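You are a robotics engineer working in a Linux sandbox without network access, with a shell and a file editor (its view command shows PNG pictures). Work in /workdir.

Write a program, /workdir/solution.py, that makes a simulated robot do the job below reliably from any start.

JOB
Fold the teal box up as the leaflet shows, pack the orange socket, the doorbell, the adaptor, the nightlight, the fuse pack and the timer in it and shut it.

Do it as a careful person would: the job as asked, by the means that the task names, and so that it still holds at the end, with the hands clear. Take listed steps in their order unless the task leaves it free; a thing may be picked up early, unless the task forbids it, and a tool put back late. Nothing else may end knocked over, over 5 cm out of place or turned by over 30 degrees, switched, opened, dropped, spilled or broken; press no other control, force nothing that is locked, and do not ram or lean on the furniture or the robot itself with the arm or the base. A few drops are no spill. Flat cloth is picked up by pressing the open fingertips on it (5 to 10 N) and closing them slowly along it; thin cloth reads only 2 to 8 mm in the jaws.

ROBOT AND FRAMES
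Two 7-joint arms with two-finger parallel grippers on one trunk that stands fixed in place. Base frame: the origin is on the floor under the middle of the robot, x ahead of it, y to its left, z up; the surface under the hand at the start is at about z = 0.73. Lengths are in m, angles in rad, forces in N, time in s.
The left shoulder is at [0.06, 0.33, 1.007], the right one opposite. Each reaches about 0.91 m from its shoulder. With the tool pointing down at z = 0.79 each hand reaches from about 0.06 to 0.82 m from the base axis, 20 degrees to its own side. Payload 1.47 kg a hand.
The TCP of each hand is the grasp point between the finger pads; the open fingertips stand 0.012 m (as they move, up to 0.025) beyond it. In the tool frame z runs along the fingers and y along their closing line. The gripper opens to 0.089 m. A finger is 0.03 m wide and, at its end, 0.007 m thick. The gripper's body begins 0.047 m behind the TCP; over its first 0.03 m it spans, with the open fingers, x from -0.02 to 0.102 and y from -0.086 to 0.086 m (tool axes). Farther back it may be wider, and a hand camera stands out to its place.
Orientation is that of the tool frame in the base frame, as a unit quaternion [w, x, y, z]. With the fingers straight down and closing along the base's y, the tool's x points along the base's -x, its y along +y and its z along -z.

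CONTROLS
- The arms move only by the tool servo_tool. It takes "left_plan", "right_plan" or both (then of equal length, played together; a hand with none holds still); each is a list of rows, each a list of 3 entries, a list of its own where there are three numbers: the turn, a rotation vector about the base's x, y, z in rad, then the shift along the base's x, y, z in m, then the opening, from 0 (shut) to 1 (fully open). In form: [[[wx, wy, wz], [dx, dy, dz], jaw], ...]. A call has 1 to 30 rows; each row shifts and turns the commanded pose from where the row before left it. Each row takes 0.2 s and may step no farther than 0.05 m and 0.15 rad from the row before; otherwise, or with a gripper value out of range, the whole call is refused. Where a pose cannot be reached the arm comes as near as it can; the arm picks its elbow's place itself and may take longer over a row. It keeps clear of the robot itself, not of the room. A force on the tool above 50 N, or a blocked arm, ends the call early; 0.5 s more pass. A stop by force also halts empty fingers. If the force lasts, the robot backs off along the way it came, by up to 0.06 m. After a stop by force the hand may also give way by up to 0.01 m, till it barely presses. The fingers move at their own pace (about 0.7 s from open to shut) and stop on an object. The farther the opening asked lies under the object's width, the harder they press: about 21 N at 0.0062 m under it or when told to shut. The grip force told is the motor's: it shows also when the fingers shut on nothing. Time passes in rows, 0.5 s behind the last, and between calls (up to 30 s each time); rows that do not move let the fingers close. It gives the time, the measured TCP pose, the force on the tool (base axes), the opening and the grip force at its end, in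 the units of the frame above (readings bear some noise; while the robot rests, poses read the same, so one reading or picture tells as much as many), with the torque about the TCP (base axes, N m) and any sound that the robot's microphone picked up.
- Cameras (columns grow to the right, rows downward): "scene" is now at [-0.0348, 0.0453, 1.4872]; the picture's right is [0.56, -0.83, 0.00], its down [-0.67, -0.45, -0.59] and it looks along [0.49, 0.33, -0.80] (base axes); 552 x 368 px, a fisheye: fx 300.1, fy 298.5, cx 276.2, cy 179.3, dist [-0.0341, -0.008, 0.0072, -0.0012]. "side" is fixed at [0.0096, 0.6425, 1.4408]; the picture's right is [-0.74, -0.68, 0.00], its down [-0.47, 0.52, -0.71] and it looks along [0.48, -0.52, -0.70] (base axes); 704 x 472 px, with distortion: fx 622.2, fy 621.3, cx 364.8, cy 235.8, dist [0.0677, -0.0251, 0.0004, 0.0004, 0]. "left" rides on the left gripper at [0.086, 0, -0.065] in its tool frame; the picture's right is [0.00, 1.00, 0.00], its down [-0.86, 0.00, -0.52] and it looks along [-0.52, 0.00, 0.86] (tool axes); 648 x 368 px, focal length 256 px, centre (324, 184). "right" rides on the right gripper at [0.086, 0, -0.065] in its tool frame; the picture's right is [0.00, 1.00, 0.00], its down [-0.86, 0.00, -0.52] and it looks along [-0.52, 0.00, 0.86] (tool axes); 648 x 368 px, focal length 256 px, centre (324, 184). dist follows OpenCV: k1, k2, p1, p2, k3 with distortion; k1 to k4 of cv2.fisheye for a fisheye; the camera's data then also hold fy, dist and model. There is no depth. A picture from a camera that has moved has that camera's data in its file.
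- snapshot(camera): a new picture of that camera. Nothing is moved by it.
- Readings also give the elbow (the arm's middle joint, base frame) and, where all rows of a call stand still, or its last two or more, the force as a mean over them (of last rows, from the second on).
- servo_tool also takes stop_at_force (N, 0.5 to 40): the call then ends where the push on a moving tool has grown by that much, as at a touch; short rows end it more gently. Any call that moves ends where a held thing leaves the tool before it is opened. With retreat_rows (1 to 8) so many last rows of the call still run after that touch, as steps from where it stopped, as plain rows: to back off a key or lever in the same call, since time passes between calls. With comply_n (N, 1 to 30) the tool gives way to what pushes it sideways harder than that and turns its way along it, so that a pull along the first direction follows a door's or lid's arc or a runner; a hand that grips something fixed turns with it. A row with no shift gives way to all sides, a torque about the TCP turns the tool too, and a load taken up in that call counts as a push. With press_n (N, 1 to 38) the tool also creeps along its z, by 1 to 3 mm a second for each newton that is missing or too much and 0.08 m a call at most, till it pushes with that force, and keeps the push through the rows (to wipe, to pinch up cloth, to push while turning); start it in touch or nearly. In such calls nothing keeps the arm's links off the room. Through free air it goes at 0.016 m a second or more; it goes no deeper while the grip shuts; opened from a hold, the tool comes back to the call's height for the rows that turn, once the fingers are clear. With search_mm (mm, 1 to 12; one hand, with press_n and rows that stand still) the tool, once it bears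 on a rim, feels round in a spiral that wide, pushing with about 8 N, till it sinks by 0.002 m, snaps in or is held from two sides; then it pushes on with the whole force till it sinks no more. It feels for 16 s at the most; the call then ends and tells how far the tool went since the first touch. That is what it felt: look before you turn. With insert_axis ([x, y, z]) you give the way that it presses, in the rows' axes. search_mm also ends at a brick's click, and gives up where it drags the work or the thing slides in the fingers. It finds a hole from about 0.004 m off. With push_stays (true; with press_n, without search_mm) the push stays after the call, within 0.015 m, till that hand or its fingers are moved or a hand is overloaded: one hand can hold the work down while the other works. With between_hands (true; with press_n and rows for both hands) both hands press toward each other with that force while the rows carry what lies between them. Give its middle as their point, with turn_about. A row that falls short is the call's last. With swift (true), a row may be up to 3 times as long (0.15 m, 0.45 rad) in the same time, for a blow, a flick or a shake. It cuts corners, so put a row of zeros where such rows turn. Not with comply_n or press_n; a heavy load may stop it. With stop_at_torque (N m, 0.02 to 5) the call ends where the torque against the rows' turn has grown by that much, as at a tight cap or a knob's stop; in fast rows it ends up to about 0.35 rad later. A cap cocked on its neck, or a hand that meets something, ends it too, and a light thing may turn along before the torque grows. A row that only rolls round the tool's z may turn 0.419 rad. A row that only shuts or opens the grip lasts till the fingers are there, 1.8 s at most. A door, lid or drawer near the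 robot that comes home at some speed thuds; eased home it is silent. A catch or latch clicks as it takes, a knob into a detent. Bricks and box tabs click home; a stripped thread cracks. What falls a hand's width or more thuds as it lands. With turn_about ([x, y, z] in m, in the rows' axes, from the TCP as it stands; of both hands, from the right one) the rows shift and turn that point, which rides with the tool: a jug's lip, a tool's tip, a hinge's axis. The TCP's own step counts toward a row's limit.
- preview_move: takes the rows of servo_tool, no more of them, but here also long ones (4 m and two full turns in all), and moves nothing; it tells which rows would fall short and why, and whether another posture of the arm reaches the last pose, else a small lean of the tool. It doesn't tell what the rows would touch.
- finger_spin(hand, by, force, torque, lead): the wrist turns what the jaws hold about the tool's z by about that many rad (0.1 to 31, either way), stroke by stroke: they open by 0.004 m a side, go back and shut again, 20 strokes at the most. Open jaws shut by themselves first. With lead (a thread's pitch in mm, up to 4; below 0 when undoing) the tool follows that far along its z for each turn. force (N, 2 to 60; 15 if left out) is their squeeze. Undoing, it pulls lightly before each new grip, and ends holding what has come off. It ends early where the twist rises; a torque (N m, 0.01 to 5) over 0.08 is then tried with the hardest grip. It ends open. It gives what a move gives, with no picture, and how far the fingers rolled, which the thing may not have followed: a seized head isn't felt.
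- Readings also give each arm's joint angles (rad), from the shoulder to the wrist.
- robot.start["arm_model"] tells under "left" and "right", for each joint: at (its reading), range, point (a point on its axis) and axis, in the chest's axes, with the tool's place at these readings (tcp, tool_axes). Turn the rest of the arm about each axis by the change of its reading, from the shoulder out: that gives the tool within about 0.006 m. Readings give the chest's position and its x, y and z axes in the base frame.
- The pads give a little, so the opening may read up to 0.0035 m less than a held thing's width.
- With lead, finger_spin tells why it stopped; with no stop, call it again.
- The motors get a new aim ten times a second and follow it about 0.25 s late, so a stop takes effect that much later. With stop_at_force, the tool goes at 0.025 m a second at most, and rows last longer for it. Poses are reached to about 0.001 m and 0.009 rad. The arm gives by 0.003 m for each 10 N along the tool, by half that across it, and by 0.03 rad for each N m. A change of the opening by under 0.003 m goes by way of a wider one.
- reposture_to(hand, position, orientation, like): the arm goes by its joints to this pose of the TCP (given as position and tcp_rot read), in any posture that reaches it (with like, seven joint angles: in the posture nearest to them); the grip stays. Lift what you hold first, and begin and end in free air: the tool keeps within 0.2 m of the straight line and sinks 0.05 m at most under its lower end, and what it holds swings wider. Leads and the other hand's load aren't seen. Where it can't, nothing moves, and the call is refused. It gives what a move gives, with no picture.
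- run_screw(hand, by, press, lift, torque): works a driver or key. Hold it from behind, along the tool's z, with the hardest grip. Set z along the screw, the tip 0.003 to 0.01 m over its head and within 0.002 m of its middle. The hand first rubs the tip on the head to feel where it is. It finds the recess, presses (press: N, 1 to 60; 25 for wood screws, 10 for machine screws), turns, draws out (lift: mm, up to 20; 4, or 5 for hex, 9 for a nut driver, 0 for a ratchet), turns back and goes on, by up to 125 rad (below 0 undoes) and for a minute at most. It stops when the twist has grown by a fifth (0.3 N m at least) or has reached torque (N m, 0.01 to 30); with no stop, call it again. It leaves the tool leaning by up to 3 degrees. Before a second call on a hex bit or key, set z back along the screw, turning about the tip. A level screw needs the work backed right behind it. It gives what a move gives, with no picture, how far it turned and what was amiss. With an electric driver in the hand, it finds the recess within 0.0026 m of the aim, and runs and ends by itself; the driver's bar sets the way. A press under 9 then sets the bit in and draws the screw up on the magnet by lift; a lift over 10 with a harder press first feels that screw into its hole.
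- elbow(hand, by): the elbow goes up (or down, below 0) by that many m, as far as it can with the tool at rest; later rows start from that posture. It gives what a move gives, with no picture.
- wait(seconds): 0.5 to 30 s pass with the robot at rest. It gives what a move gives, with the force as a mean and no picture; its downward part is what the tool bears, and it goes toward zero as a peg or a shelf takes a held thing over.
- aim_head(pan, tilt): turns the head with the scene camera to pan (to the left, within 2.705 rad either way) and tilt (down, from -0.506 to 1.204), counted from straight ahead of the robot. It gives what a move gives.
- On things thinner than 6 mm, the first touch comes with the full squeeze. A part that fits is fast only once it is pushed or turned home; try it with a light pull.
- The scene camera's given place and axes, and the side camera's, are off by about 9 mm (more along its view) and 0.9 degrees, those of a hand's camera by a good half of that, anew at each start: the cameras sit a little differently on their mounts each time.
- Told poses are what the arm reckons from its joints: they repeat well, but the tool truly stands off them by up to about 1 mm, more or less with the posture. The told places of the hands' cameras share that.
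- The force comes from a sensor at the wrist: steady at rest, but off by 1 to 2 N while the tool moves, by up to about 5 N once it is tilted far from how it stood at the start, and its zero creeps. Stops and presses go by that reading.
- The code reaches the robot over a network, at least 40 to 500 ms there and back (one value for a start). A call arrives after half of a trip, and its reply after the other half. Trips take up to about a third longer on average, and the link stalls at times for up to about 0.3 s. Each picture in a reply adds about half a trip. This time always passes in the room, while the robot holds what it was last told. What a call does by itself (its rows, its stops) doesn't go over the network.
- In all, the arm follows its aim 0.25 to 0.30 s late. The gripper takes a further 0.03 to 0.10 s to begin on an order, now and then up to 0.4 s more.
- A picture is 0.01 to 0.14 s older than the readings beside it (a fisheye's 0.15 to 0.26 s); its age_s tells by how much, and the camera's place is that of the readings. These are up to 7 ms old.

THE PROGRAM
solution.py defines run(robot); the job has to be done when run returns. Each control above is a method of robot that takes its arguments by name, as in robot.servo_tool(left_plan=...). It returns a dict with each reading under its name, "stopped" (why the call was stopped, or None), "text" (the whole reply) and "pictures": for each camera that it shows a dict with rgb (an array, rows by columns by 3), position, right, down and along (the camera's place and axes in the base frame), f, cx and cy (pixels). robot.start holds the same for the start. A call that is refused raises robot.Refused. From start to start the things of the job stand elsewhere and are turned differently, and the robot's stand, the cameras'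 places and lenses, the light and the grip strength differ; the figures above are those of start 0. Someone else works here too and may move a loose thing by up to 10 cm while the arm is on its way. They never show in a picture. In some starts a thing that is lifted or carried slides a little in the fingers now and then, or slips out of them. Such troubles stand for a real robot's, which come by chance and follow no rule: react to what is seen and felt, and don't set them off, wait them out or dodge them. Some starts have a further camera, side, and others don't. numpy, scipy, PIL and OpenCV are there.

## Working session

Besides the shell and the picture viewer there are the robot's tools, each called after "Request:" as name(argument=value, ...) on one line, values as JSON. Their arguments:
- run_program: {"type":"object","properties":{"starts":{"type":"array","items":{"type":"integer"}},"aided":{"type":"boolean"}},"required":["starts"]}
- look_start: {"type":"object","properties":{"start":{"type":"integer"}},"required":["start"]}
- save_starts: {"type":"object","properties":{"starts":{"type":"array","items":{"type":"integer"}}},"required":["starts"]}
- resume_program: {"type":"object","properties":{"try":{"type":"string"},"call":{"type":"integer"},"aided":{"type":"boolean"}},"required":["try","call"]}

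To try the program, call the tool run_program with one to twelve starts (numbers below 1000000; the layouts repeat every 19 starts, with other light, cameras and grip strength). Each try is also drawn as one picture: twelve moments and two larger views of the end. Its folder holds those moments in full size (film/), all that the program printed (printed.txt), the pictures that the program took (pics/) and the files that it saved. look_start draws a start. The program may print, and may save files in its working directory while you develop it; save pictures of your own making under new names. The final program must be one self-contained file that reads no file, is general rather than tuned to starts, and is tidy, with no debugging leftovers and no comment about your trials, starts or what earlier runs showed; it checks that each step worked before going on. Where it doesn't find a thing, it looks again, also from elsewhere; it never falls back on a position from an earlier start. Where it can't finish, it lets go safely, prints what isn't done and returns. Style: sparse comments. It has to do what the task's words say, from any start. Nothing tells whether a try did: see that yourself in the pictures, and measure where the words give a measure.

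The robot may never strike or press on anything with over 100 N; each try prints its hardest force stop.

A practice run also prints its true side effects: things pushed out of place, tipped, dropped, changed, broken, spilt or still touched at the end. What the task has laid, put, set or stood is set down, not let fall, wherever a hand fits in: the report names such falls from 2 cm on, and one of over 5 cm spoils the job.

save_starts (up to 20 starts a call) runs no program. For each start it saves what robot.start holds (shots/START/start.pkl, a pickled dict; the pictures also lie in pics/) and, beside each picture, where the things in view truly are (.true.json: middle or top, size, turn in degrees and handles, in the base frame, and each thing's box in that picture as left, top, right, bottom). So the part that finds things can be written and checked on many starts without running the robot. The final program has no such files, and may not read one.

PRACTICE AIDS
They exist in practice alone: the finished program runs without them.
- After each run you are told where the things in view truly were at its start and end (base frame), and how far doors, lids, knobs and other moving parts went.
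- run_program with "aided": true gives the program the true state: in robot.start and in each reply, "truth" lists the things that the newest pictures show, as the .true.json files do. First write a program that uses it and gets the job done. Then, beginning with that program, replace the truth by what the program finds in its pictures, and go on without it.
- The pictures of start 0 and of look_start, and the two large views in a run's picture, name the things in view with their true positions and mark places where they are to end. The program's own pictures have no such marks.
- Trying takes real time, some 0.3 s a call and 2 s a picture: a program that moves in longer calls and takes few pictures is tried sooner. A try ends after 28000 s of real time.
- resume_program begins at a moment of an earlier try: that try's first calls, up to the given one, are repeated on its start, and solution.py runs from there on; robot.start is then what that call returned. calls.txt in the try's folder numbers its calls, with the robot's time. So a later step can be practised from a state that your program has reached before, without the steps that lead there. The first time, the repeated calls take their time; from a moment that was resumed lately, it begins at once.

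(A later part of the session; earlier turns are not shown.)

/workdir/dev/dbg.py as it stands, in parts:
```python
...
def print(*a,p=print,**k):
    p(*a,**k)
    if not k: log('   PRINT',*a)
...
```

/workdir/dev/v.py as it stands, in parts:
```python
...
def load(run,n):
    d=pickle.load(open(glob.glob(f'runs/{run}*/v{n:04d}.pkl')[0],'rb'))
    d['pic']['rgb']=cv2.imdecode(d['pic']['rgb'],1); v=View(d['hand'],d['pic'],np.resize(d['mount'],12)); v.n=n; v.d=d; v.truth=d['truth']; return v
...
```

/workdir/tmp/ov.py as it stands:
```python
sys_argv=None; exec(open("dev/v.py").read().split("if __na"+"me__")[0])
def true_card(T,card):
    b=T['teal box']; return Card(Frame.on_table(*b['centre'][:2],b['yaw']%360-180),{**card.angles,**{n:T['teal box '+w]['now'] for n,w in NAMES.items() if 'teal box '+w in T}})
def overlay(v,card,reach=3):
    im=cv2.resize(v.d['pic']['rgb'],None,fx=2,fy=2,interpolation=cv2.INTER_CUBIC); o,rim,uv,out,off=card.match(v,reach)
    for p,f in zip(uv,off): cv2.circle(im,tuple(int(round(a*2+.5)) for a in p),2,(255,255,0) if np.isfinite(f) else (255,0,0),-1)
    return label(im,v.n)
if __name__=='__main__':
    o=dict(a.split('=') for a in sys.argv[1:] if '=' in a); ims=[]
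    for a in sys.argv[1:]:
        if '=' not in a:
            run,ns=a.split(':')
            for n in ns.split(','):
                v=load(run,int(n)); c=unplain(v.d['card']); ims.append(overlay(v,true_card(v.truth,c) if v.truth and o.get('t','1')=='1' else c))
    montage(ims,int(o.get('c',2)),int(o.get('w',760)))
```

```bash
cd /workdir; for s in 94 95 96 97 98 99 100 101 102 103 104 105; do echo "#$s"; W=150 dev/lg 062_start$s 'FAILED|NOT DONE|LOST|False|PRINT|END|FORCED' | grep -v '^#' | head -24; done
```

```text
#94
== END 438 939.9
#95
   spot orange socket False 
   spot orange socket False 
== END 469 981.2
#96
   spot orange socket False 
   spot orange socket False 
   FORCED DROP 250
   FORCED DROP 303
   FORCED DROP 343
   spot adaptor False 
   spot adaptor False 
   PRINT Trouble while trying to tuck the flap in: the flap does not go in
   NOT DONE
   PRINT Trouble while trying to tuck the flap in: the flap does not go in
   NOT DONE
   PRINT Trouble while trying to tuck the flap in: the flap does not go in
   NOT DONE
   PRINT Trouble while trying to tuck the flap in: the flap does not go in
   NOT DONE
== FAILED Failed('four attempts to tuck the flap in have failed')
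#97
   FORCED DROP 106
== END 503 1031.8
#98
   FORCED DROP 52
   FORCED DROP 272
== END 490 1036.8
#99
   FORCED DROP 302
   FORCED DROP 340
   spot timer False 
   FORCED DROP 375
== END 491 1095.0
#100
   FORCED DROP 382
== END 498 1066.2
#101
   FORCED DROP 68
   spot adaptor False 
== END 486 1216.4
#102
   FORCED DROP 185
   FORCED DROP 233
   FORCED DROP 251
   FORCED DROP 308
== END 432 965.8
#103
   FORCED DROP 369
   FORCED DROP 464
== END 568 1179.3
#104
   spot orange socket False 
   FORCED DROP 200
   PRINT Trouble while trying to fold the wings of the lid: a move was stopped: stopped in row 3 (left hand): the force on the tool passed its limit a
   NOT DONE
   FORCED DROP 246
== END 447 1128.0
#105
   FORCED DROP 249
   FORCED DROP 297
   spot fuse pack False 
== END 476 1075.4
```

View /workdir/runs/062_start104/film.png

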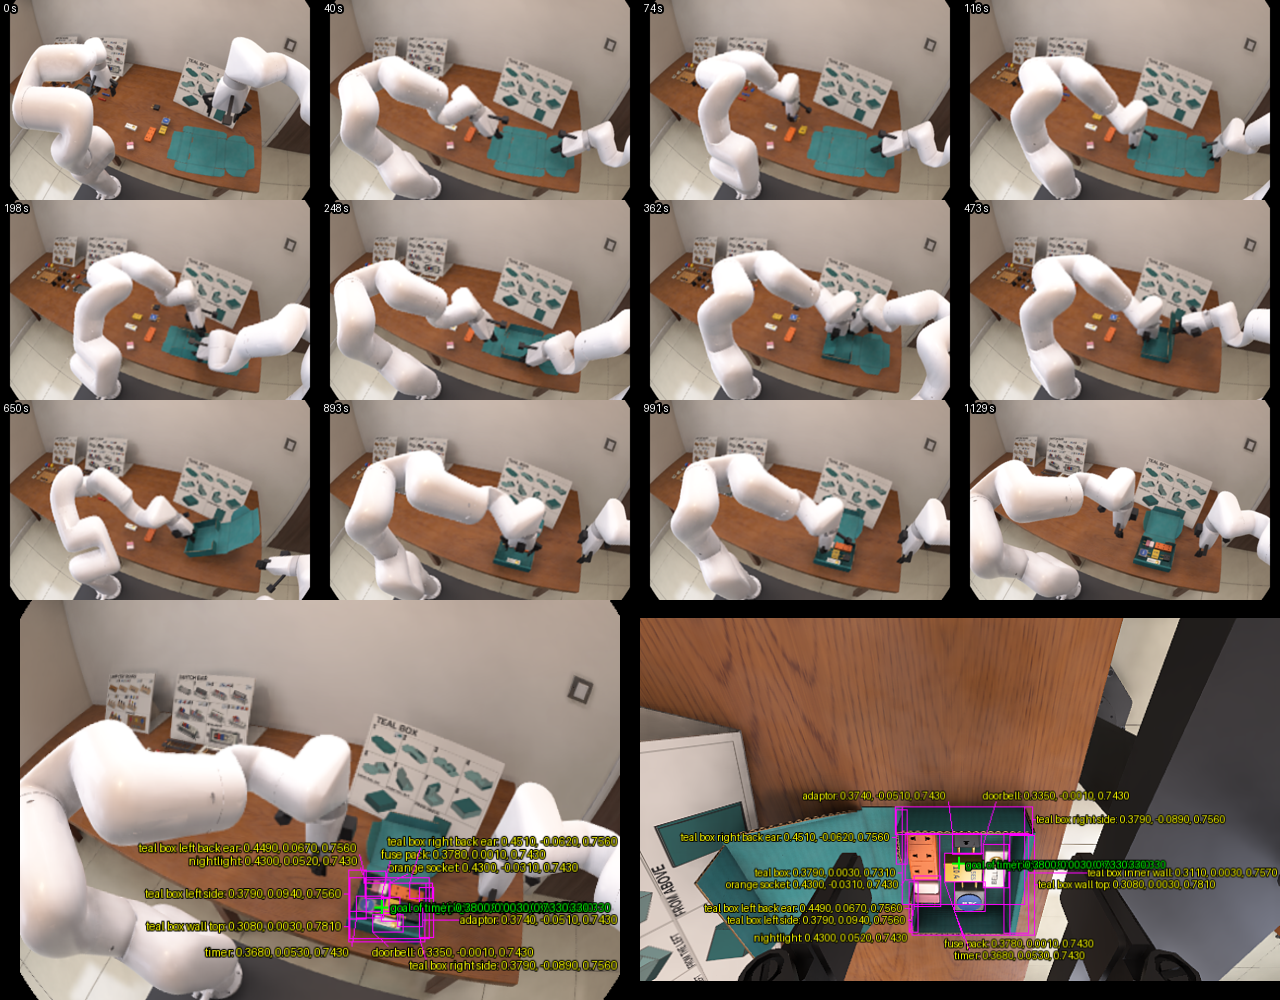

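```bash
cd /workdir && W=200 dev/lg 062_start104 '^==|^   fit|FORCED|NOT DONE|PRINT' | sed -n 14,60p
```

```text
== 7 fold the back ear on the far side in call 110 t 253
   fit 120 [440.2  -0.4] 1.4 sup((243), 278) 1s  err [0.2 0.6] 0.4 lbe=95/95
== 8 fold the back ear on the near side in call 120 t 292
   fit 131 [440.1  -0.2] 1.3 sup((267), 307) 1s  err [0.1 0.8] 0.3 rbe=96/96
== 9 fold and lock the front wall call 131 t 332
   fit 165 [439.9  -2.8] 1.6 sup((362), 387) 2s  err [-1.1 -0.8] 0.6 fw=90/89 rbe=99/95
== 10 fold the back wall up call 165 t 412
   fit 184 [441.1  -2.7] 2.3 sup((446), 528) 2s  err [-1.9 -1.6] 0.3 bw=44/44 l=7/6
== 11 fold the wings of the lid call 184 t 487
   FORCED DROP 200
   PRINT Trouble while trying to fold the wings of the lid: a move was stopped: stopped in row 3 (left hand): the force on the tool passed its limit at 55 N (the readings are from after the stop); the
   fit 217 [411.4 -46.5] 8.2 sup((450), 559) 5s  err [-1.7 -0.3] 0.2 bw=-3/-3 llw=54/55 rlw=2/2
   NOT DONE
   FORCED DROP 246
   fit 252 [413.2 -46. ] 8.7 sup((498), 598) 3s  err [-2.  -0.7] 0.7 bw=-5/-5 lf=0/11 llw=54/54 rlw=54/54
== 12 fold the flap call 252 t 676
   fit 269 [413.2 -45.3] 9.2 sup((203), 339) 2s  err [-2. -1.] 0.2 bw=44/44 lf=59/64
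== 13 turn the box call 269 t 724
   fit 280 [376.9   3.8] 90.1 sup((403), 533) 1s  err [0.8 1.1] 0.1 
== 14 pack the things call 280 t 756
   fit 304 [377.3   4.3] 90.0 sup((223), 338) 1s  err [1.3 0.7] -0.0 bw=44/-0
   fit 314 [377.4   4.2] 90.0 sup((260), 342) 1s  err [1.2 0.6] 0.0 bw=44/-0
   fit 326 [376.4   4.1] 90.2 sup((211), 308) 1s  err [1.1 1.6] 0.2 bw=44/-0
   fit 336 [376.2   4.1] 90.1 sup((266), 357) 1s  err [1.1 1.8] 0.1 bw=44/-0
   fit 349 [377.    4.3] 90.1 sup((207), 297) 1s  err [1.3 1. ] 0.1 
   fit 356 [376.9   4.2] 90.1 sup((251), 333) 1s  err [1.2 1.1] 0.1 
   fit 371 [375.5   4.2] 90.1 sup((249), 381) 1s  err [1.2 2.5] 0.1 
   fit 378 [375.8   4.3] 90.1 sup((285), 406) 0s  err [1.3 2.2] 0.1 
   fit 392 [377.2   4.3] 90.1 sup((297), 399) 0s  err [1.3 0.8] 0.1 bw=43/0
   fit 399 [377.6   4. ] 90.2 sup((347), 481) 1s  err [1.  1.4] 0.2 bw=43/0
   fit 411 [378.1   3.8] 90.2 sup((207), 320) 0s  err [0.8 0.9] 0.2 bw=43/0
   fit 418 [377.8   3.9] 90.2 sup((232), 325) 0s  err [0.9 1.2] 0.2 bw=43/0
   fit 423 [377.3   3.8] 90.4 sup((361), 528) 1s  err [0.8 1.7] 0.4 
== 15 lower the lid call 423 t 1013
   fit 434 [377.1   2.4] 90.5 sup((371), 480) 2s  err [-0.6  1.9] 0.5 l=83/83 rlw=88/55
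== 16 tuck the flap in call 434 t 1061
   fit 447 [377.    2.7] 90.3 sup((450), 552) 2s  err [-0.3  2. ] 0.3 l=79/79
== END 447 1128.0
```

```bash
cd /workdir && cat tmp/t11.py; W=640 python3 tmp/t11.py 062_start104:184,217,269,447
```

```text
exec(open("tmp/ov.py").read().split("\nif __name")[0])
ims=[]
for a in sys.argv[1:]:
  if ':' not in a: continue
  run,ns=a.split(':')
  for n in ns.split(','):
    m=pickle.load(open(glob.glob(f'runs/{run}*/m{int(n):04d}.pkl')[0],'rb')); views=[load(run,k) for k in m['views']]
    j=Job.__new__(Job); j.card=unplain(m['card']); j.places={}; j.packed=[]; j.mounts=Mounts(np.concatenate([np.resize(v.d["mount"],12)[6*k:6*k+6] for k,v in enumerate(views)])); j.mounts.weight*=20
    exec(os.environ.get('X',''))
    try: j.measure(m['scans'],m['loose'],m.get('states',()),views)
    except Failed as e: print(e)
    print({short(k):round(float(a)) for k,a in j.card.angles.items() if a}, j.card.support(views))
    ims+=[overlay(v,j.card,2) for v in views]
montage(ims,2,int(os.environ.get('W',800)))
{'fw': 89, 'wt': 87, 'iw': 92, 'bw': 44, 'l': 6, 'ls': 90, 'lfe': 89, 'lbe': 97, 'rs': 89, 'rfe': 89, 'rbe': 98} (np.int64(461), 524)
{'fw': 88, 'wt': 87, 'iw': 92, 'bw': -1, 'l': 17, 'ls': 90, 'llw': 54, 'lfe': 89, 'lbe': 99, 'rs': 87, 'rlw': 0, 'rfe': 89, 'rbe': 99} (np.int64(460), 571)
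{'fw': 89, 'wt': 87, 'iw': 92, 'bw': 44, 'l': 36, 'lf': 59, 'ls': 90, 'llw': 54, 'lfe': 89, 'lbe': 97, 'rs': 90, 'rlw': 54, 'rfe': 89, 'rbe': 97} (np.int64(202), 339)
{'fw': 91, 'wt': 87, 'iw': 92, 'bw': 101, 'l': 79, 'lf': 88, 'ls': 90, 'llw': 88, 'lfe': 89, 'lbe': 91, 'rs': 90, 'rlw': 88, 'rfe': 89, 'rbe': 88} (np.int64(458), 564)
```

View /workdir/tmp/a.png

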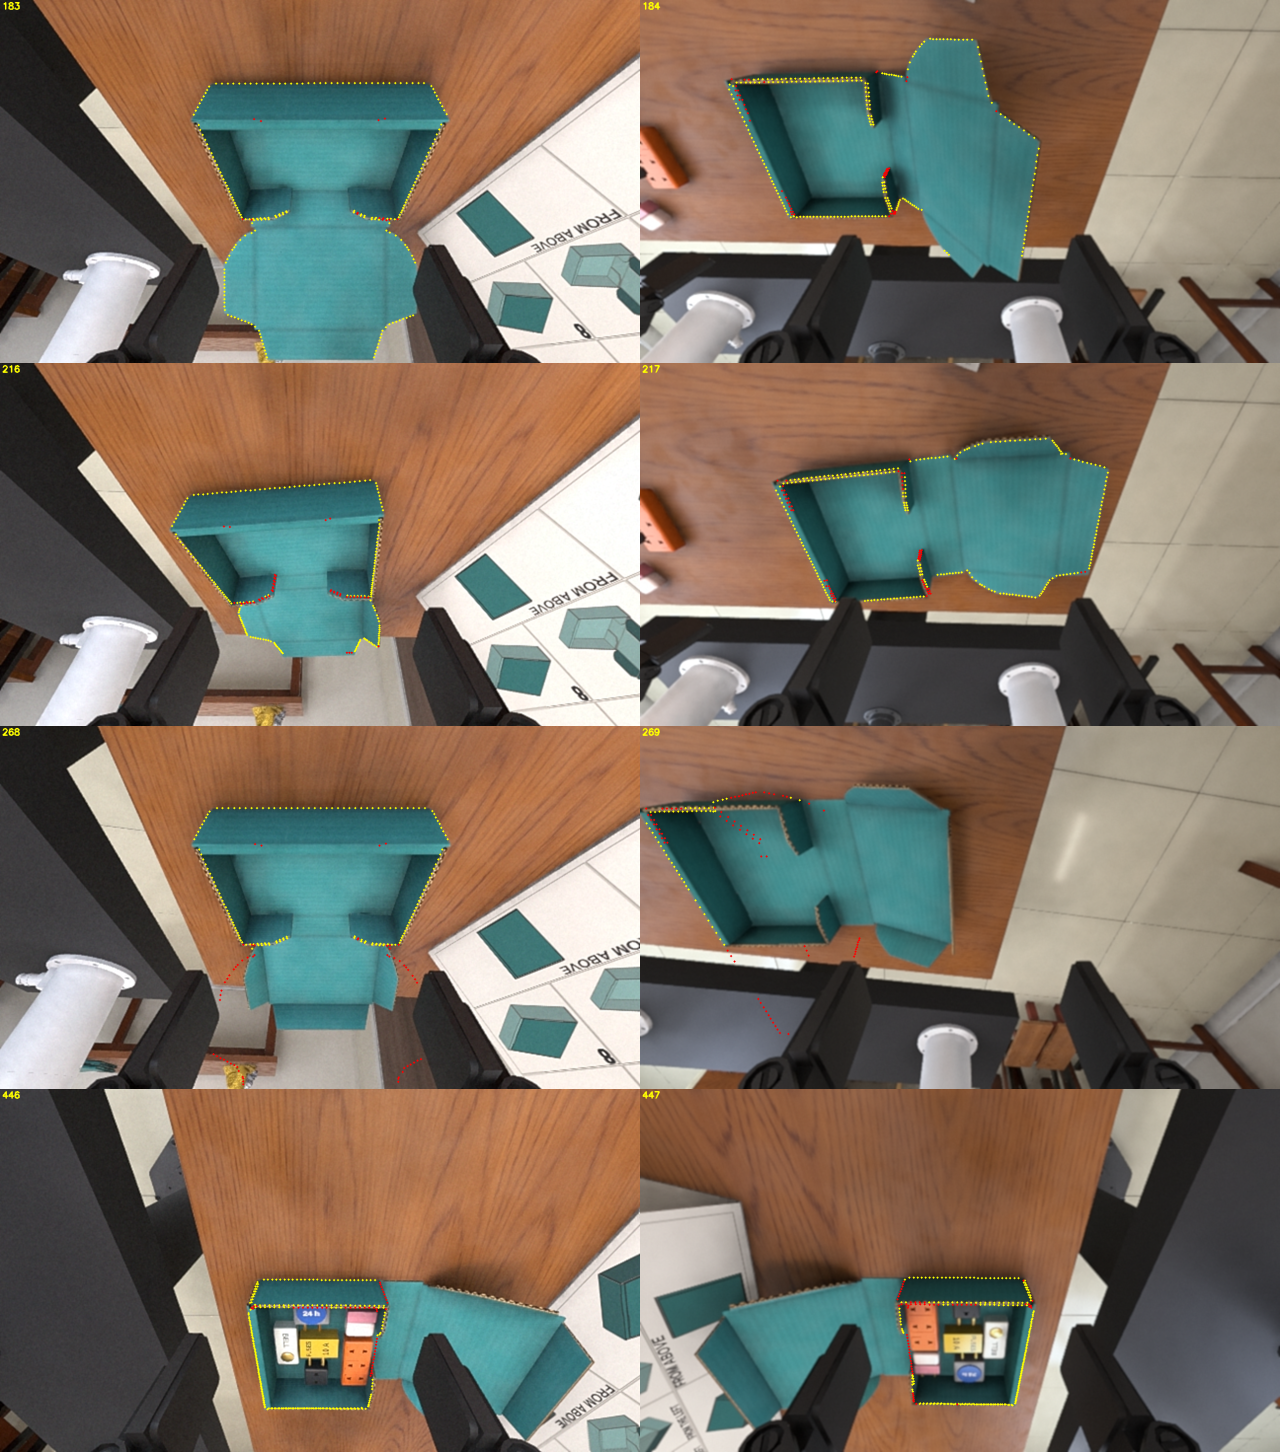

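```bash
cd /workdir && sed 's/ J\[[^]]*\]//g' runs/062_start104/log.txt | awk '/^== 11/{f=1} /^== 12/{f=0} f' | cut -c1-190 | head -50
```

```text
== 11 fold the wings of the lid call 184 t 487
[186 494] fold_wings:1586 |r [  -0.2 -329.3  274.1] e[-0.2  0.7 -0.2] F[ 0.1  0.2 -0.2] g0.0 || right hand out of reach, approached as far as the arm can: row 1
[188 499] take_front:1528 |l [-0.7 71.4 85.3] e[-0.7 -0.1  0.4] F[-0.3 -0.5  0. ] g39.6
[189 502] take_front:1529 |l [ 0.1 71.7 41. ] e[0.1 0.2 0.2] F[-0.5 -0.4  0.1] g9.6
[190 505] fold_wings:1588 |l [ 0.1 98.9 34.3] e[0.1 0.1 0.1] F[ 0.4  0.6 -0.2] g9.6
[191 507] fold_wings:1593 |l [-78.6  55.4  54.2] e[0.4 0.7 0. ] F[ 0.8  0.6 -0.7] g9.6
[192 510] fold_wings:1594 |r [ 79.7 -85.4 296.2] e[ 0.1 -0.4 -0.6] F[-0.6 -0.7  0.2] g60.0
[193 512] fold_wings:1595 |r [ 33.7 -83.7 281.9] e[-0.9  0.2  0.1] F[-0.8 -0.6  0.2] g60.0
[194 515] fold_wings:1596 |r [ 36.4 -83.9 285.4] e[ 0.5 -0.2  0.1] F[-0.7 -0.2  0.6] g2.7
[196 524] fold_wings:1597 |r [ -6.1 -50.1 283.7] e[0.4 0.2 0. ] F[0.6 1.5 0. ] g3.3
[197 528] fold_wings:1598 |r [ 22.3 -55.9 283.6] e[-0.4 -0.  -0.3] F[-1.3  0.6 -0.1] g2.7
[198 534] fold_wings:1599 |r [  29.7 -213.   292.1] e[-1.1  0.5 -0.5] F[-0.6 -0.7 -0.1] g20.1
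   FORCED DROP 200
[201 539] fold_wings:1593 |l [ 0.7 51.4 53.9] e[-0.2 -0.1 -0.3] F[0.2 0.9 0.5] g11.1
[203 545] fold_wings:1594 |r [ -44.1 -213.8  310.7] e[0. 0. 0.] F[-0.5 -1.1 -0.5] g60.0 || stops so far: 1, the hardest at 55 N || stopped in row 3 (left hand): the force on the tool passed 
   PRINT Trouble while trying to fold the wings of the lid: a move was stopped: stopped in row 3 (left hand): the force on the tool passed its limit at 55 N (the readings are from after the 
[204 546] let_go:959 |r [ -43.5 -213.1  312. ] e[0.6 0.7 1.3] F[ 0.1 -0.7  2.3] g68.1 || stops so far: 1, the hardest at 55 N
[205 548] let_go:960 |r [ -49.9 -215.7  355.9] e[0.3 0.9 0.7] F[-0.2  0.4 -0.2] g68.1 || stops so far: 1, the hardest at 55 N
[206 550] let_go:961 |r [ -49.8 -215.7  355.7] e[0.4 0.9 0.5] F[-0.1  0.4 -0.3] g68.1 || stops so far: 1, the hardest at 55 N
[207 551] put_back:949 |l [-10.2  49.7  63.4] e[0. 0. 0.] F[ 0.8  0.8 -1. ] g9.6 || stops so far: 1, the hardest at 55 N || touch
[208 553] put_back:950 |l [-10.5  49.7  63.6] e[-0.3  0.   0.2] F[ 0.2  0.8 -0.7] g15.9 || stops so far: 1, the hardest at 55 N
[209 554] let_go:959 |l [-10.5  49.7  63.6] e[-0.3  0.   0.2] F[ 0.4  0.6 -0.2] g24.0 || stops so far: 1, the hardest at 55 N
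[210 557] let_go:960 |l [ -7.6  76.2 100.4] e[-0.3  0.2  0.6] F[ 0.1  0.5 -0.2] g24.0 || stops so far: 1, the hardest at 55 N
[211 559] let_go:961 |l [ -7.   76.8 180.5] e[0.2 0.8 0.5] F[ 0.2  0.8 -0.2] g24.0 || stops so far: 1, the hardest at 55 N
[215 567] look_at_lid:1512 |l [  0.1  84.7 171.9] e[0.1 0.6 0.6] F[-0.1  0.3 -0.4] g88.8 |r [  50.1 -168.7  262.1] e[0.1 1.3 0.1] F[ 0.   0.  -0.3] g88.8 || left hand out of reach, approache
   fit 217 [411.4 -46.5] 8.2 sup((450), 559) 5s  err [-1.7 -0.3] 0.2 bw=-3/-3 llw=54/55 rlw=2/2
   NOT DONE
[219 578] fold_wings:1586 |r [   0.4 -330.1  273.7] e[ 0.4 -0.1 -0.6] F[-0.2  0.1 -0.4] g0.0 || right hand out of reach, approached as far as the arm can: row 1 || stops so far: 1, the harde
[223 586] take_front:1528 |l [-0.2 71.8 84.5] e[-0.2  0.3 -0.4] F[-0.4 -0.1 -0.4] g39.6 || left hand out of reach, approached as far as the arm can: row 1 || stops so far: 1, the hardest at 
[224 589] take_front:1529 |l [-0.3 71.1 40.6] e[-0.3 -0.4 -0.2] F[-0.9 -0.3  0.1] g9.6 || stops so far: 1, the hardest at 55 N
[225 592] fold_wings:1588 |l [ 0.3 98.4 34.1] e[ 0.3 -0.4 -0.1] F[ 0.5  0.6 -0.1] g9.6 || stops so far: 1, the hardest at 55 N
[226 594] fold_wings:1593 |l [42.4 89.8 53.8] e[ 0.5 -0.5 -0.4] F[ 0.7  0.6 -0.9] g9.6 || stops so far: 1, the hardest at 55 N
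[233 617] fold_wings:1594 |r [-152.6 -124.7  262. ] e[2.2 0.7 1.1] F[-0.  -0.1 -0.4] g60.3 || stops so far: 1, the hardest at 55 N
[234 619] fold_wings:1595 |r [-109.9 -124.9  247.7] e[-0.6  0.   0.2] F[0.1 0.1 0.1] g60.3 || stops so far: 1, the hardest at 55 N
[235 622] fold_wings:1596 |r [-111.2 -126.8  251.4] e[-0.4 -0.2  0.9] F[-0.9 -2.   0.4] g3.3 || stops so far: 1, the hardest at 55 N
[237 630] fold_wings:1597 |r [ -64.  -106.4  266.4] e[-0.2  0.5 -0.3] F[ 0.9 -0.1 -1. ] g3.3 || stops so far: 1, the hardest at 55 N
[238 635] fold_wings:1598 |r [ -93.6 -106.6  264.6] e[-0.1 -0.3  0.3] F[-0.  -0.7 -0.1] g2.7 || stops so far: 1, the hardest at 55 N
[241 651] fold_wings:1599 |r [-127.  -236.2  183.8] e[-0.1  0.8  1.8] F[-0.1  0.  -0.3] g20.1 || stops so far: 1, the hardest at 55 N
[244 660] fold_wings:1600 |r [   0.2 -310.4  256.1] e[ 0.2 -0.4  1.8] F[-0.4  0.1 -0.4] g0.0 || stops so far: 1, the hardest at 55 N
   FORCED DROP 246
[247 667] fold_wings:1601 |l [ 0.2 72.3 41.4] e[0.2 0.8 0.6] F[-0.  -0.2 -0.5] g9.6 || stops so far: 1, the hardest at 55 N
[248 670] leave_front:1535 |l [-0.1 71.8 90.5] e[-0.1  0.3  0.3] F[-0.2  0.1 -0.3] g36.3 || stops so far: 1, the hardest at 55 N
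[250 676] look_at_lid:1512 |l [  0.3  84.4 171.6] e[0.3 0.3 0.3] F[-0.1  0.2 -0.3] g88.8 |r [  50.  -170.   262.1] e[0.  0.  0.1] F[-0.2 -0.1 -0.5] g88.8 || stops so far: 1, the hardest at 5
   fit 252 [413.2 -46. ] 8.7 sup((498), 598) 3s  err [-2.  -0.7] 0.7 bw=-5/-5 lf=0/11 llw=54/54 rlw=54/54
```

```bash
cd /workdir && for s in 102 105 96 98; do echo "#$s"; W=170 dev/lg 062_start$s '^== 1[1-4]|^   fit|FORCED|NOT DONE|PRINT' | awk '/^== 11/{f=1} /^== 14/{f=0} f'; done
```

```text
#102
== 11 fold the wings of the lid call 178 t 423
   FORCED DROP 185
   fit 211 [450.7 -11. ] 3.5 sup((544), 598) 3s  err [-1.4 -1. ] 0.5 bw=33/33 llw=56/56 rlw=53/53
== 12 fold the flap call 211 t 520
   fit 226 [451.1 -11.2] 4.0 sup((551), 606) 2s  err [-1.  -1.1] -0.0 bw=31/31 lf=62/61
== 13 turn the box call 226 t 561
   FORCED DROP 233
   fit 239 [378.8   9.8] 90.3 sup((564), 601) 1s  err [-0.2  1.2] 0.3 
#105
== 11 fold the wings of the lid call 242 t 537
   FORCED DROP 249
   fit 275 [467.4  -9. ] -0.4 sup((516), 581) 3s  err [-0.6 -1. ] -0.4 wt=87/81 iw=92/98 bw=38/38 llw=57/56 rlw=54/54
== 12 fold the flap call 275 t 636
   fit 290 [468.3  -9.2] 0.1 sup((535), 605) 2s  err [-0.7 -1.2] 0.1 wt=87/81 iw=92/98 bw=35/35 lf=64/61
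== 13 turn the box call 290 t 678
   FORCED DROP 297
   fit 303 [379.1  12. ] 90.1 sup((583), 627) 1s  err [-1.  -0.1] 0.1 
#96
== 11 fold the wings of the lid call 198 t 442
   fit 229 [412.9  -3.7] 1.9 sup((500), 561) 3s  err [-1.1 -0.7] -0.1 bw=43/43 llw=56/56 rlw=54/54
== 12 fold the flap call 229 t 531
   fit 244 [412.9  -3.4] 2.1 sup((550), 600) 2s  err [-1.2 -0.4] 0.1 bw=38/38 lf=61/60
== 13 turn the box call 244 t 571
   FORCED DROP 250
   fit 256 [379.2  10.2] 90.0 sup((553), 582) 1s  err [0.2 0.8] -0.0 
#98
== 11 fold the wings of the lid call 265 t 544
   FORCED DROP 272
   fit 298 [464.1  -3.5] 0.9 sup((528), 585) 3s  err [ 1.1 -0.5] -0.1 wt=87/76 iw=92/103 bw=35/35 llw=56/56 rlw=53/53
== 12 fold the flap call 298 t 638
   fit 313 [463.7  -4.7] 0.9 sup((538), 604) 2s  err [ 0.6 -2.7] -0.1 wt=87/77 iw=92/102 bw=33/33 lf=65/61
== 13 turn the box call 313 t 678
   fit 325 [379.7  -1.5] 90.0 sup((595), 628) 1s  err [-1.5  0.3] -0.0 
```

```bash
cd /workdir; W=190 dev/lg 062_start96 '^== 1[3-6]|^   spot|FORCED|NOT DONE|PRINT' | awk '/^== 14/{f=1} f' | awk '{k=$2 $3} /MOVED|fallen|FORCED|==|PRINT|tray|False/{print}' | cut -c1-170 | head -70
```

```text
== 14 pack the things call 256 t 602
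   spot nightlight True fallen v270 0s down MOVED 31 [388.4  87.3] -6 tray[77.  -9.1  3. ] err [19.3  1.6] -96 z13/33
   spot orange socket True [428.5 -23.1] 90 tray[-33.6 -49.6   3. ] err [0.9 1.5] -0
   FORCED DROP 303
   spot doorbell True fallen v306 0s BLOT 28x14 MOVED 81 [695.7 302.9] 6 err [27.   0.9] -87 z19/10
   spot doorbell True fallen v308 0s up MOVED 26 [697.9 277.2] -87 err [ 1.2 -0. ] 0 z9/10
   spot doorbell True fallen v310 0s up [697.7 277.2] -87 err [1.2 0.2] 0 z9/10
   spot doorbell True fallen v312 0s up [698.3 277. ] -87 err [ 1.  -0.4] -0 z9/10
   spot doorbell True fallen v323 0s up [700.6 275.4] -90 err [0.4 0.4] -0 z9/10
   spot doorbell True fallen v325 0s up [701.  275.1] -90 err [0.1 0. ] -0 z9/10
   spot doorbell True fallen v327 0s up [700.9 275.3] -91 err [0.3 0.1] -1 z9/10
   spot doorbell True fallen v334 0s up MOVED 34 [487.6 375.8] -159 err [-1.4  0.3] 0 z9/10
   spot doorbell True fallen v336 0s up [488.1 375.8] -159 err [-0.9  0.1] 0 z9/10
   spot doorbell True fallen v338 0s up [488.1 375.7] -158 err [-1.  0.] 1 z9/10
   FORCED DROP 343
   spot doorbell True fallen v347 0s up MOVED 56 [384.9 308.5] 145 err [-2.4  5.3] 8 z9/21
   spot doorbell True fallen v354 0s BLOT 77x40 [382.8 302. ] 128 err [ 0.5 -0.8] -9 z19/21
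   spot doorbell True fallen v359 0s up [382.9 305.2] 138 err [-1.6  1.5] 1 z9/21
   spot doorbell True fallen v364 0s BLOT 75x40 [382.7 302.5] 126 err [ 0.1 -0.6] -11 z19/21
   spot doorbell True fallen v369 0s up [381.3 303.5] 134 err [-1.6 -0.8] -3 z9/21
   spot doorbell True fallen v371 0s up [381.4 302.7] 135 err [-0.9 -1.3] -2 z9/21
   spot doorbell True fallen v373 0s up [382.6 303.6] 137 err [-0.7  0.2] -0 z9/21
   spot doorbell True fallen v381 0s up MOVED 10 [385.8 317.5] 170 err [-0.3  0.5] 0 z9/10
   spot adaptor False 
   spot doorbell True fallen v383 0s up [385.4 317.5] 170 err [-0.7  0.4] 0 z9/10
   spot adaptor False 
   spot doorbell True fallen v385 0s up [385.1 316.9] 170 err [-0.8 -0.2] 0 z9/10
   spot doorbell True fallen v398 0s up [335.1   5.9] 90 tray[-4.8 45.4  3. ] err [-0.9 -1.9] 0 z12/13
   spot fuse pack True [378.1   6.7] 0 tray[-3.8  1.1  3. ] err [-0.9  0.7] 0
   spot adaptor True [373.6 -52.6] 89 tray[-62.9   4.8   3. ] err [0.4 1.4] -1
   spot timer True [368.1  11.5] 90 tray[ 0.3 10.7 24. ] err [-0.5  0.9] -0
== 15 lower the lid call 473 t 913
== 16 tuck the flap in call 484 t 959
   PRINT Trouble while trying to tuck the flap in: the flap does not go in
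   PRINT Trouble while trying to tuck the flap in: the flap does not go in
   PRINT Trouble while trying to tuck the flap in: the flap does not go in
   PRINT Trouble while trying to tuck the flap in: the flap does not go in
```

View /workdir/runs/062_start96/film.png

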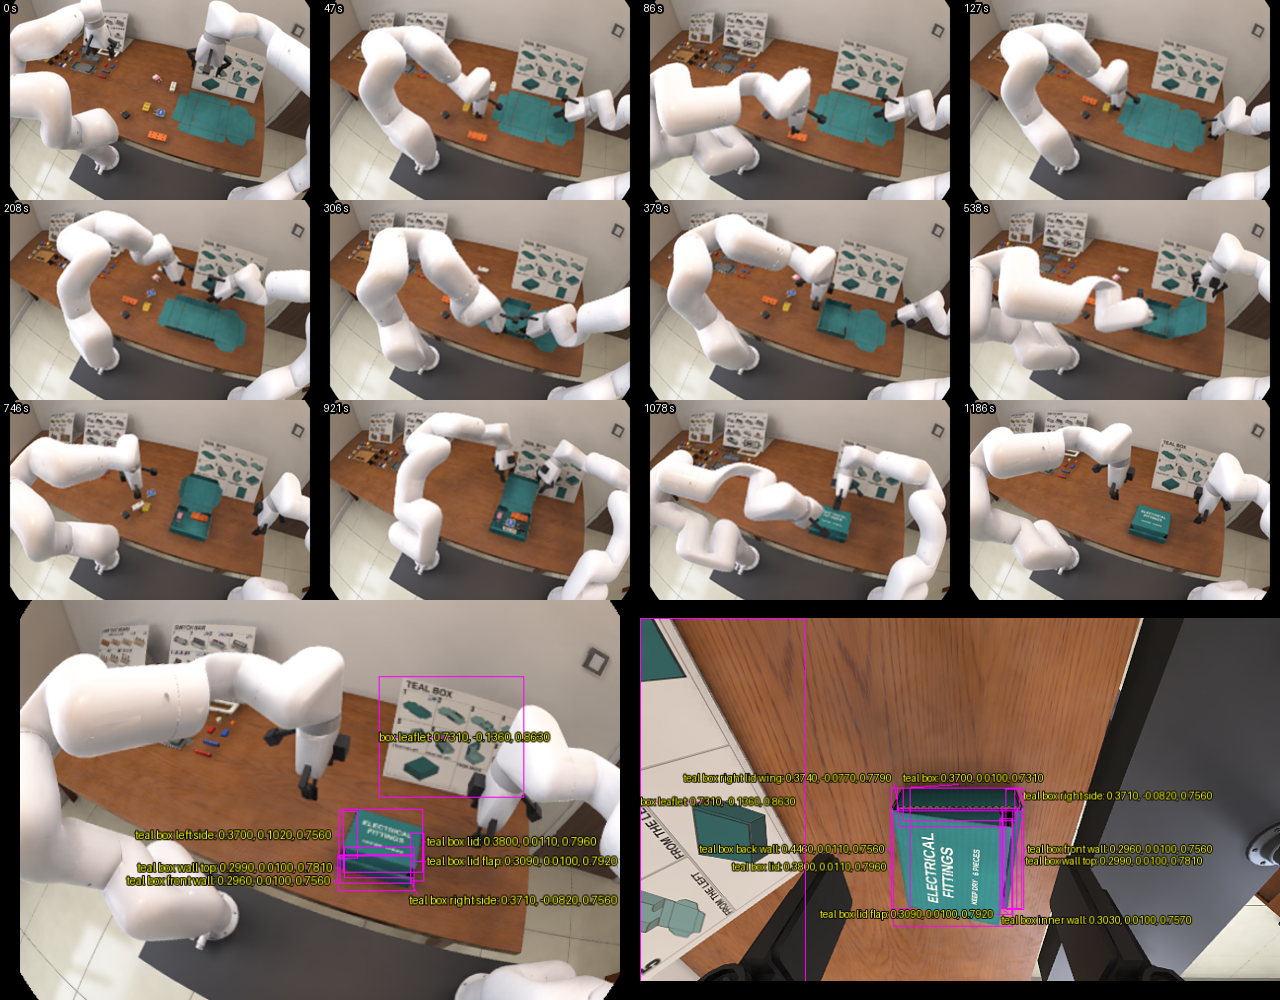

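```bash
cd /workdir && sed 's/ J\[[^]]*\]//g' runs/062_start96/log.txt | awk '/^== 14/{f=1} f' | cut -c1-200 | head -48
```

```text
== 14 pack the things call 256 t 602
[257 604] pack_all:1298 |r [-270.3   19.6  211.4] e[-0.3 -0.4 -0.6] F[0.8 0.6 0.5] g88.8
[258 607] spot_from:881 |l [ 277.2 -234.3  152.5] e[-0.1 -0.8  0.6] F[ 0.3  0.  -0.5] g48.8
   spot nightlight True [614.1 288.8] -116 err [ 1.  -1.4] -1
[260 609] spot_from:881 |l [ 278.5 -234.    73.5] e[-0.3  0.7 -0.4] F[ 0.2 -0.1 -0.4] g48.8
   spot nightlight True [613.9 288.4] -115 err [ 1.5 -1.4] -0
[262 610] grasp:1042 |l [ 278.8 -235.    56.8] e[ 0.4 -0.5 -0.1] F[-0.   0.3 -0.6] g48.8
[263 612] grasp:1043 |l [ 278.7 -235.2   32. ] e[ 0.3 -0.7  0.1] F[ 0.2 -0.1 -0.7] g48.8
[264 614] grasp:1045 |l [ 278.4 -234.8   33.2] e[-0.  -0.3 -0. ] F[-0.   0.2 -0.2] g36.0
[267 622] carry:1089 |l [ 48.5 -20.8 101.5] e[0. 0. 0.] F[-0.1  0.4 -0.5] g0.0 || stopped in row 4 (left hand): the held thing left the tool; the commanded pose is now the measured one
[268 623] look_again:897 |l [ 48.5 -20.8 101.4] e[ 0.   0.  -0.1] F[-0.3  0.5 -0.5] g0.0
[269 624] spot_from:881 |l [ 48.7 -21.1 149.6] e[ 0.2 -0.3 -0.4] F[-0.3  0.2 -0.1] g88.8
   spot nightlight True fallen v270 0s down MOVED 31 [388.4  87.3] -6 tray[77.  -9.1  3. ] err [19.3  1.6] -96 z13/33
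[271 628] spot_from:881 |l [354.8 -20.9 151.6] e[ 0.2 -0.8 -0.1] F[-0.2  0.1 -0.2] g48.8
   spot orange socket True [399.4 365.2] 90 err [0.2 0.6] 0
[273 629] spot_from:881 |l [354.7 -19.4  73.4] e[-0.3  0.5 -0.3] F[ 0.1  0.5 -0.1] g48.8
   spot orange socket True [399.6 364.5] 90 err [-0.5  0.4] 0
[275 631] grasp:1042 |l [354.1 -20.6  56.9] e[-0.2 -0.5  0.2] F[-0.1 -0.2 -0.7] g48.8
[276 632] grasp:1043 |l [354.  -20.2  31.6] e[-0.3 -0.1 -0.1] F[-0.1 -0.2  0.1] g48.8
[277 634] grasp:1045 |l [354.1 -19.9  33.4] e[-0.2  0.2  0.2] F[ 0.2 -0.2 -0.1] g37.0
[280 641] carry:1089 |l [-35.7 -22.  101.3] e[0.3 0.5 0.1] F[-0.   0.4 -0.9] g37.0 || left hand out of reach, approached as far as the arm can: row 1
   fit 282 [378.9  10.7] 89.9 sup((362), 405) 1s  err [0.7 1.1] -0.1 wt=87/83 iw=92/96
[283 643] set_down:1096 |l [-36.1 -22.3  63.8] e[-0.1  0.2 -0.4] F[ 0.  -0.1 -0.7] g37.0
[284 645] set_down:1097 |l [-35.4 -22.3  34.8] e[0. 0. 0.] F[0.5 0.5 0.6] g37.0 || touch
[285 647] set_down:1100 |l [-35.4 -22.3  34.8] e[0. 0. 0.] F[ 0.1  0.  -0.6] g40.9
[286 648] set_down:1101 |l [-35.5 -21.9  62.4] e[-0.1  0.5 -0.4] F[-0.3  0.1 -0.4] g40.9
[287 650] push_home:1264 |l [-36.4  14.8  35.8] e[-0.3 -0.1 -0.5] F[-0.4 -0.  -0.3] g0.0
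[288 652] push_home:1265 |l [-36.2 -19.2  35.8] e[-0.2 -0.1 -0.5] F[ 0.1  0.6 -0.5] g0.0
[289 653] push_home:1266 |l [-36.5 -14.3  62.2] e[-0.5 -0.2 -0.1] F[ 0.1  0.7 -0.7] g0.0
[291 656] pack:1286 |l [-36.8 -14.  149.6] e[-0.8  0.1 -0.4] F[-0.2 -0.1 -0.3] g88.8 || left hand out of reach, approached as far as the arm can: row 1
   fit 293 [378.9  10.5] 90.0 sup((392), 441) 0s  err [0.5 1.1] -0.0 wt=87/83 iw=92/96
   spot orange socket True [428.5 -23.1] 90 tray[-33.6 -49.6   3. ] err [0.9 1.5] -0
[295 662] spot_from:881 |l [ 264.  -320.2  144.4] e[ 0.7 -0.3  0. ] F[-0.1  0.6 -0.2] g79.5
   spot doorbell True [698.8 274.2] -90 err [1.2 1.2] -0
[297 664] spot_from:881 |l [ 262.7 -320.1   66. ] e[-1.  -0.2 -0.4] F[-0.1 -0.1 -0.4] g79.9
   spot doorbell True [699.2 273.9] -90 err [0.9 0.8] 0
[299 665] grasp:1042 |l [ 263.8 -320.7   50.9] e[ 0.4 -0.4  1.5] F[ 0.1  0.1 -0.6] g79.9
[300 667] grasp:1043 |l [ 264.1 -320.1   24.4] e[0.7 0.2 0. ] F[-0.1 -0.1 -0.1] g79.5
[301 669] grasp:1045 |l [ 264.  -320.3   28.4] e[ 0.6 -0.   0.5] F[ 0.4 -0.4 -0.1] g68.0
   FORCED DROP 303
[303 672] carry:1089 |l [ 304.3 -236.9   69.9] e[0. 0. 0.] F[-0.4 -0.5 -0.9] g0.0 || stopped in row 15 the held thing left
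[304 673] look_again:897 |l [ 304.2 -236.7  100.3] e[-0.1  0.2  0.3] F[ 0.3  0.2 -0.3] g0.0
[305 675] spot_from:881 |l [ 304.6 -236.   150.3] e[0.3 0.9 0.3] F[-0.1 -0.1 -0.3] g88.8
   spot doorbell True fallen v306 0s BLOT 28x14 MOVED 81 [695.7 302.9] 6 err [27.   0.9] -87 z19/10
[307 678] spot_from:881 |l [ 292.2 -317.1  153. ] e[-0.2 -0.3 -0.5] F[ 0.1  0.  -0.3] g88.8
   spot doorbell True fallen v308 0s up MOVED 26 [697.9 277.2] -87 err [ 1.2 -0. ] 0 z9/10
[309 679] spot_from:881 |l [ 267.1 -319.6  144.6] e[ 0.4 -0.6  0.2] F[ 0.1  0.  -0.5] g79.9
   spot doorbell True fallen v310 0s up [697.7 277.2] -87 err [1.2 0.2] 0 z9/10
```

```bash
cd /workdir && cat dev/v.py; ls runs/062_start96/v0{26,27,28}*.pkl runs/062_start96/v04[67]*.pkl | xargs -n1 basename | tr '\n' ' '
```

```text
import sys,pickle,json,glob,os
os.chdir('/workdir')
STATE=''
exec(''.join(open(f'dev/{n}.py').read() for n in 'core see things table work items fold main dbg'.split()))
def load(run,n):
    d=pickle.load(open(glob.glob(f'runs/{run}*/v{n:04d}.pkl')[0],'rb'))
    d['pic']['rgb']=cv2.imdecode(d['pic']['rgb'],1); v=View(d['hand'],d['pic'],np.resize(d['mount'],12)); v.n=n; v.d=d; v.truth=d['truth']; return v
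def numbers(run): return sorted(int(f[-8:-4]) for f in glob.glob(f'runs/{run}*/v*.pkl'))
def montage(ims,cols,width=None):
    if width: ims=[cv2.resize(i,(width,int(width*i.shape[0]/i.shape[1])),interpolation=cv2.INTER_AREA) for i in ims]
    ims=ims+[ims[0]*0]*(-len(ims)%cols)
    cv2.imwrite('tmp/a.png',np.vstack([np.hstack(ims[k:k+cols]) for k in range(0,len(ims),cols)])[...,::-1].clip(0,255).astype('u1'))
def label(im,t): 
    im=np.ascontiguousarray(im); cv2.putText(im,str(t),(4,18),0,.6,(255,255,0),2); return im
if __name__=='__main__':
    o=dict(a.split('=') for a in sys.argv[1:] if '=' in a); ims=[]
    for a in sys.argv[1:]:
        if '=' not in a:
            run,ns=a.split(':'); ims+=[label(load(run,int(n)).d['pic']['rgb'],n) for n in ns.split(',')]
    montage(ims,int(o.get('c',2)),int(o.get('w',648)))
v0261.pkl v0270.pkl v0272.pkl v0274.pkl v0281.pkl v0282.pkl v0464.pkl v0465.pkl v0472.pkl v0473.pkl 
```

```bash
cd /workdir && python3 dev/v.py 062_start96:270,292,472,473 c=2 w=648; python3 - <<'E'
import pickle
for n in (270,292,472):
    d=pickle.load(open(f'/workdir/runs/062_start96/v{n:04d}.pkl','rb')); t=d['truth']['nightlight']; print(n,{k:v for k,v in t.items() if k in('centre','size','yaw')})
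E
```

```text
270 {'centre': [0.39, 0.077, 0.763], 'size': [0.036, 0.06, 0.02], 'yaw': 180.0}
292 {'centre': [0.39, 0.077, 0.763], 'size': [0.036, 0.06, 0.02], 'yaw': 180.0}
472 {'centre': [0.39, 0.077, 0.763], 'size': [0.036, 0.06, 0.02], 'yaw': 180.0}
```

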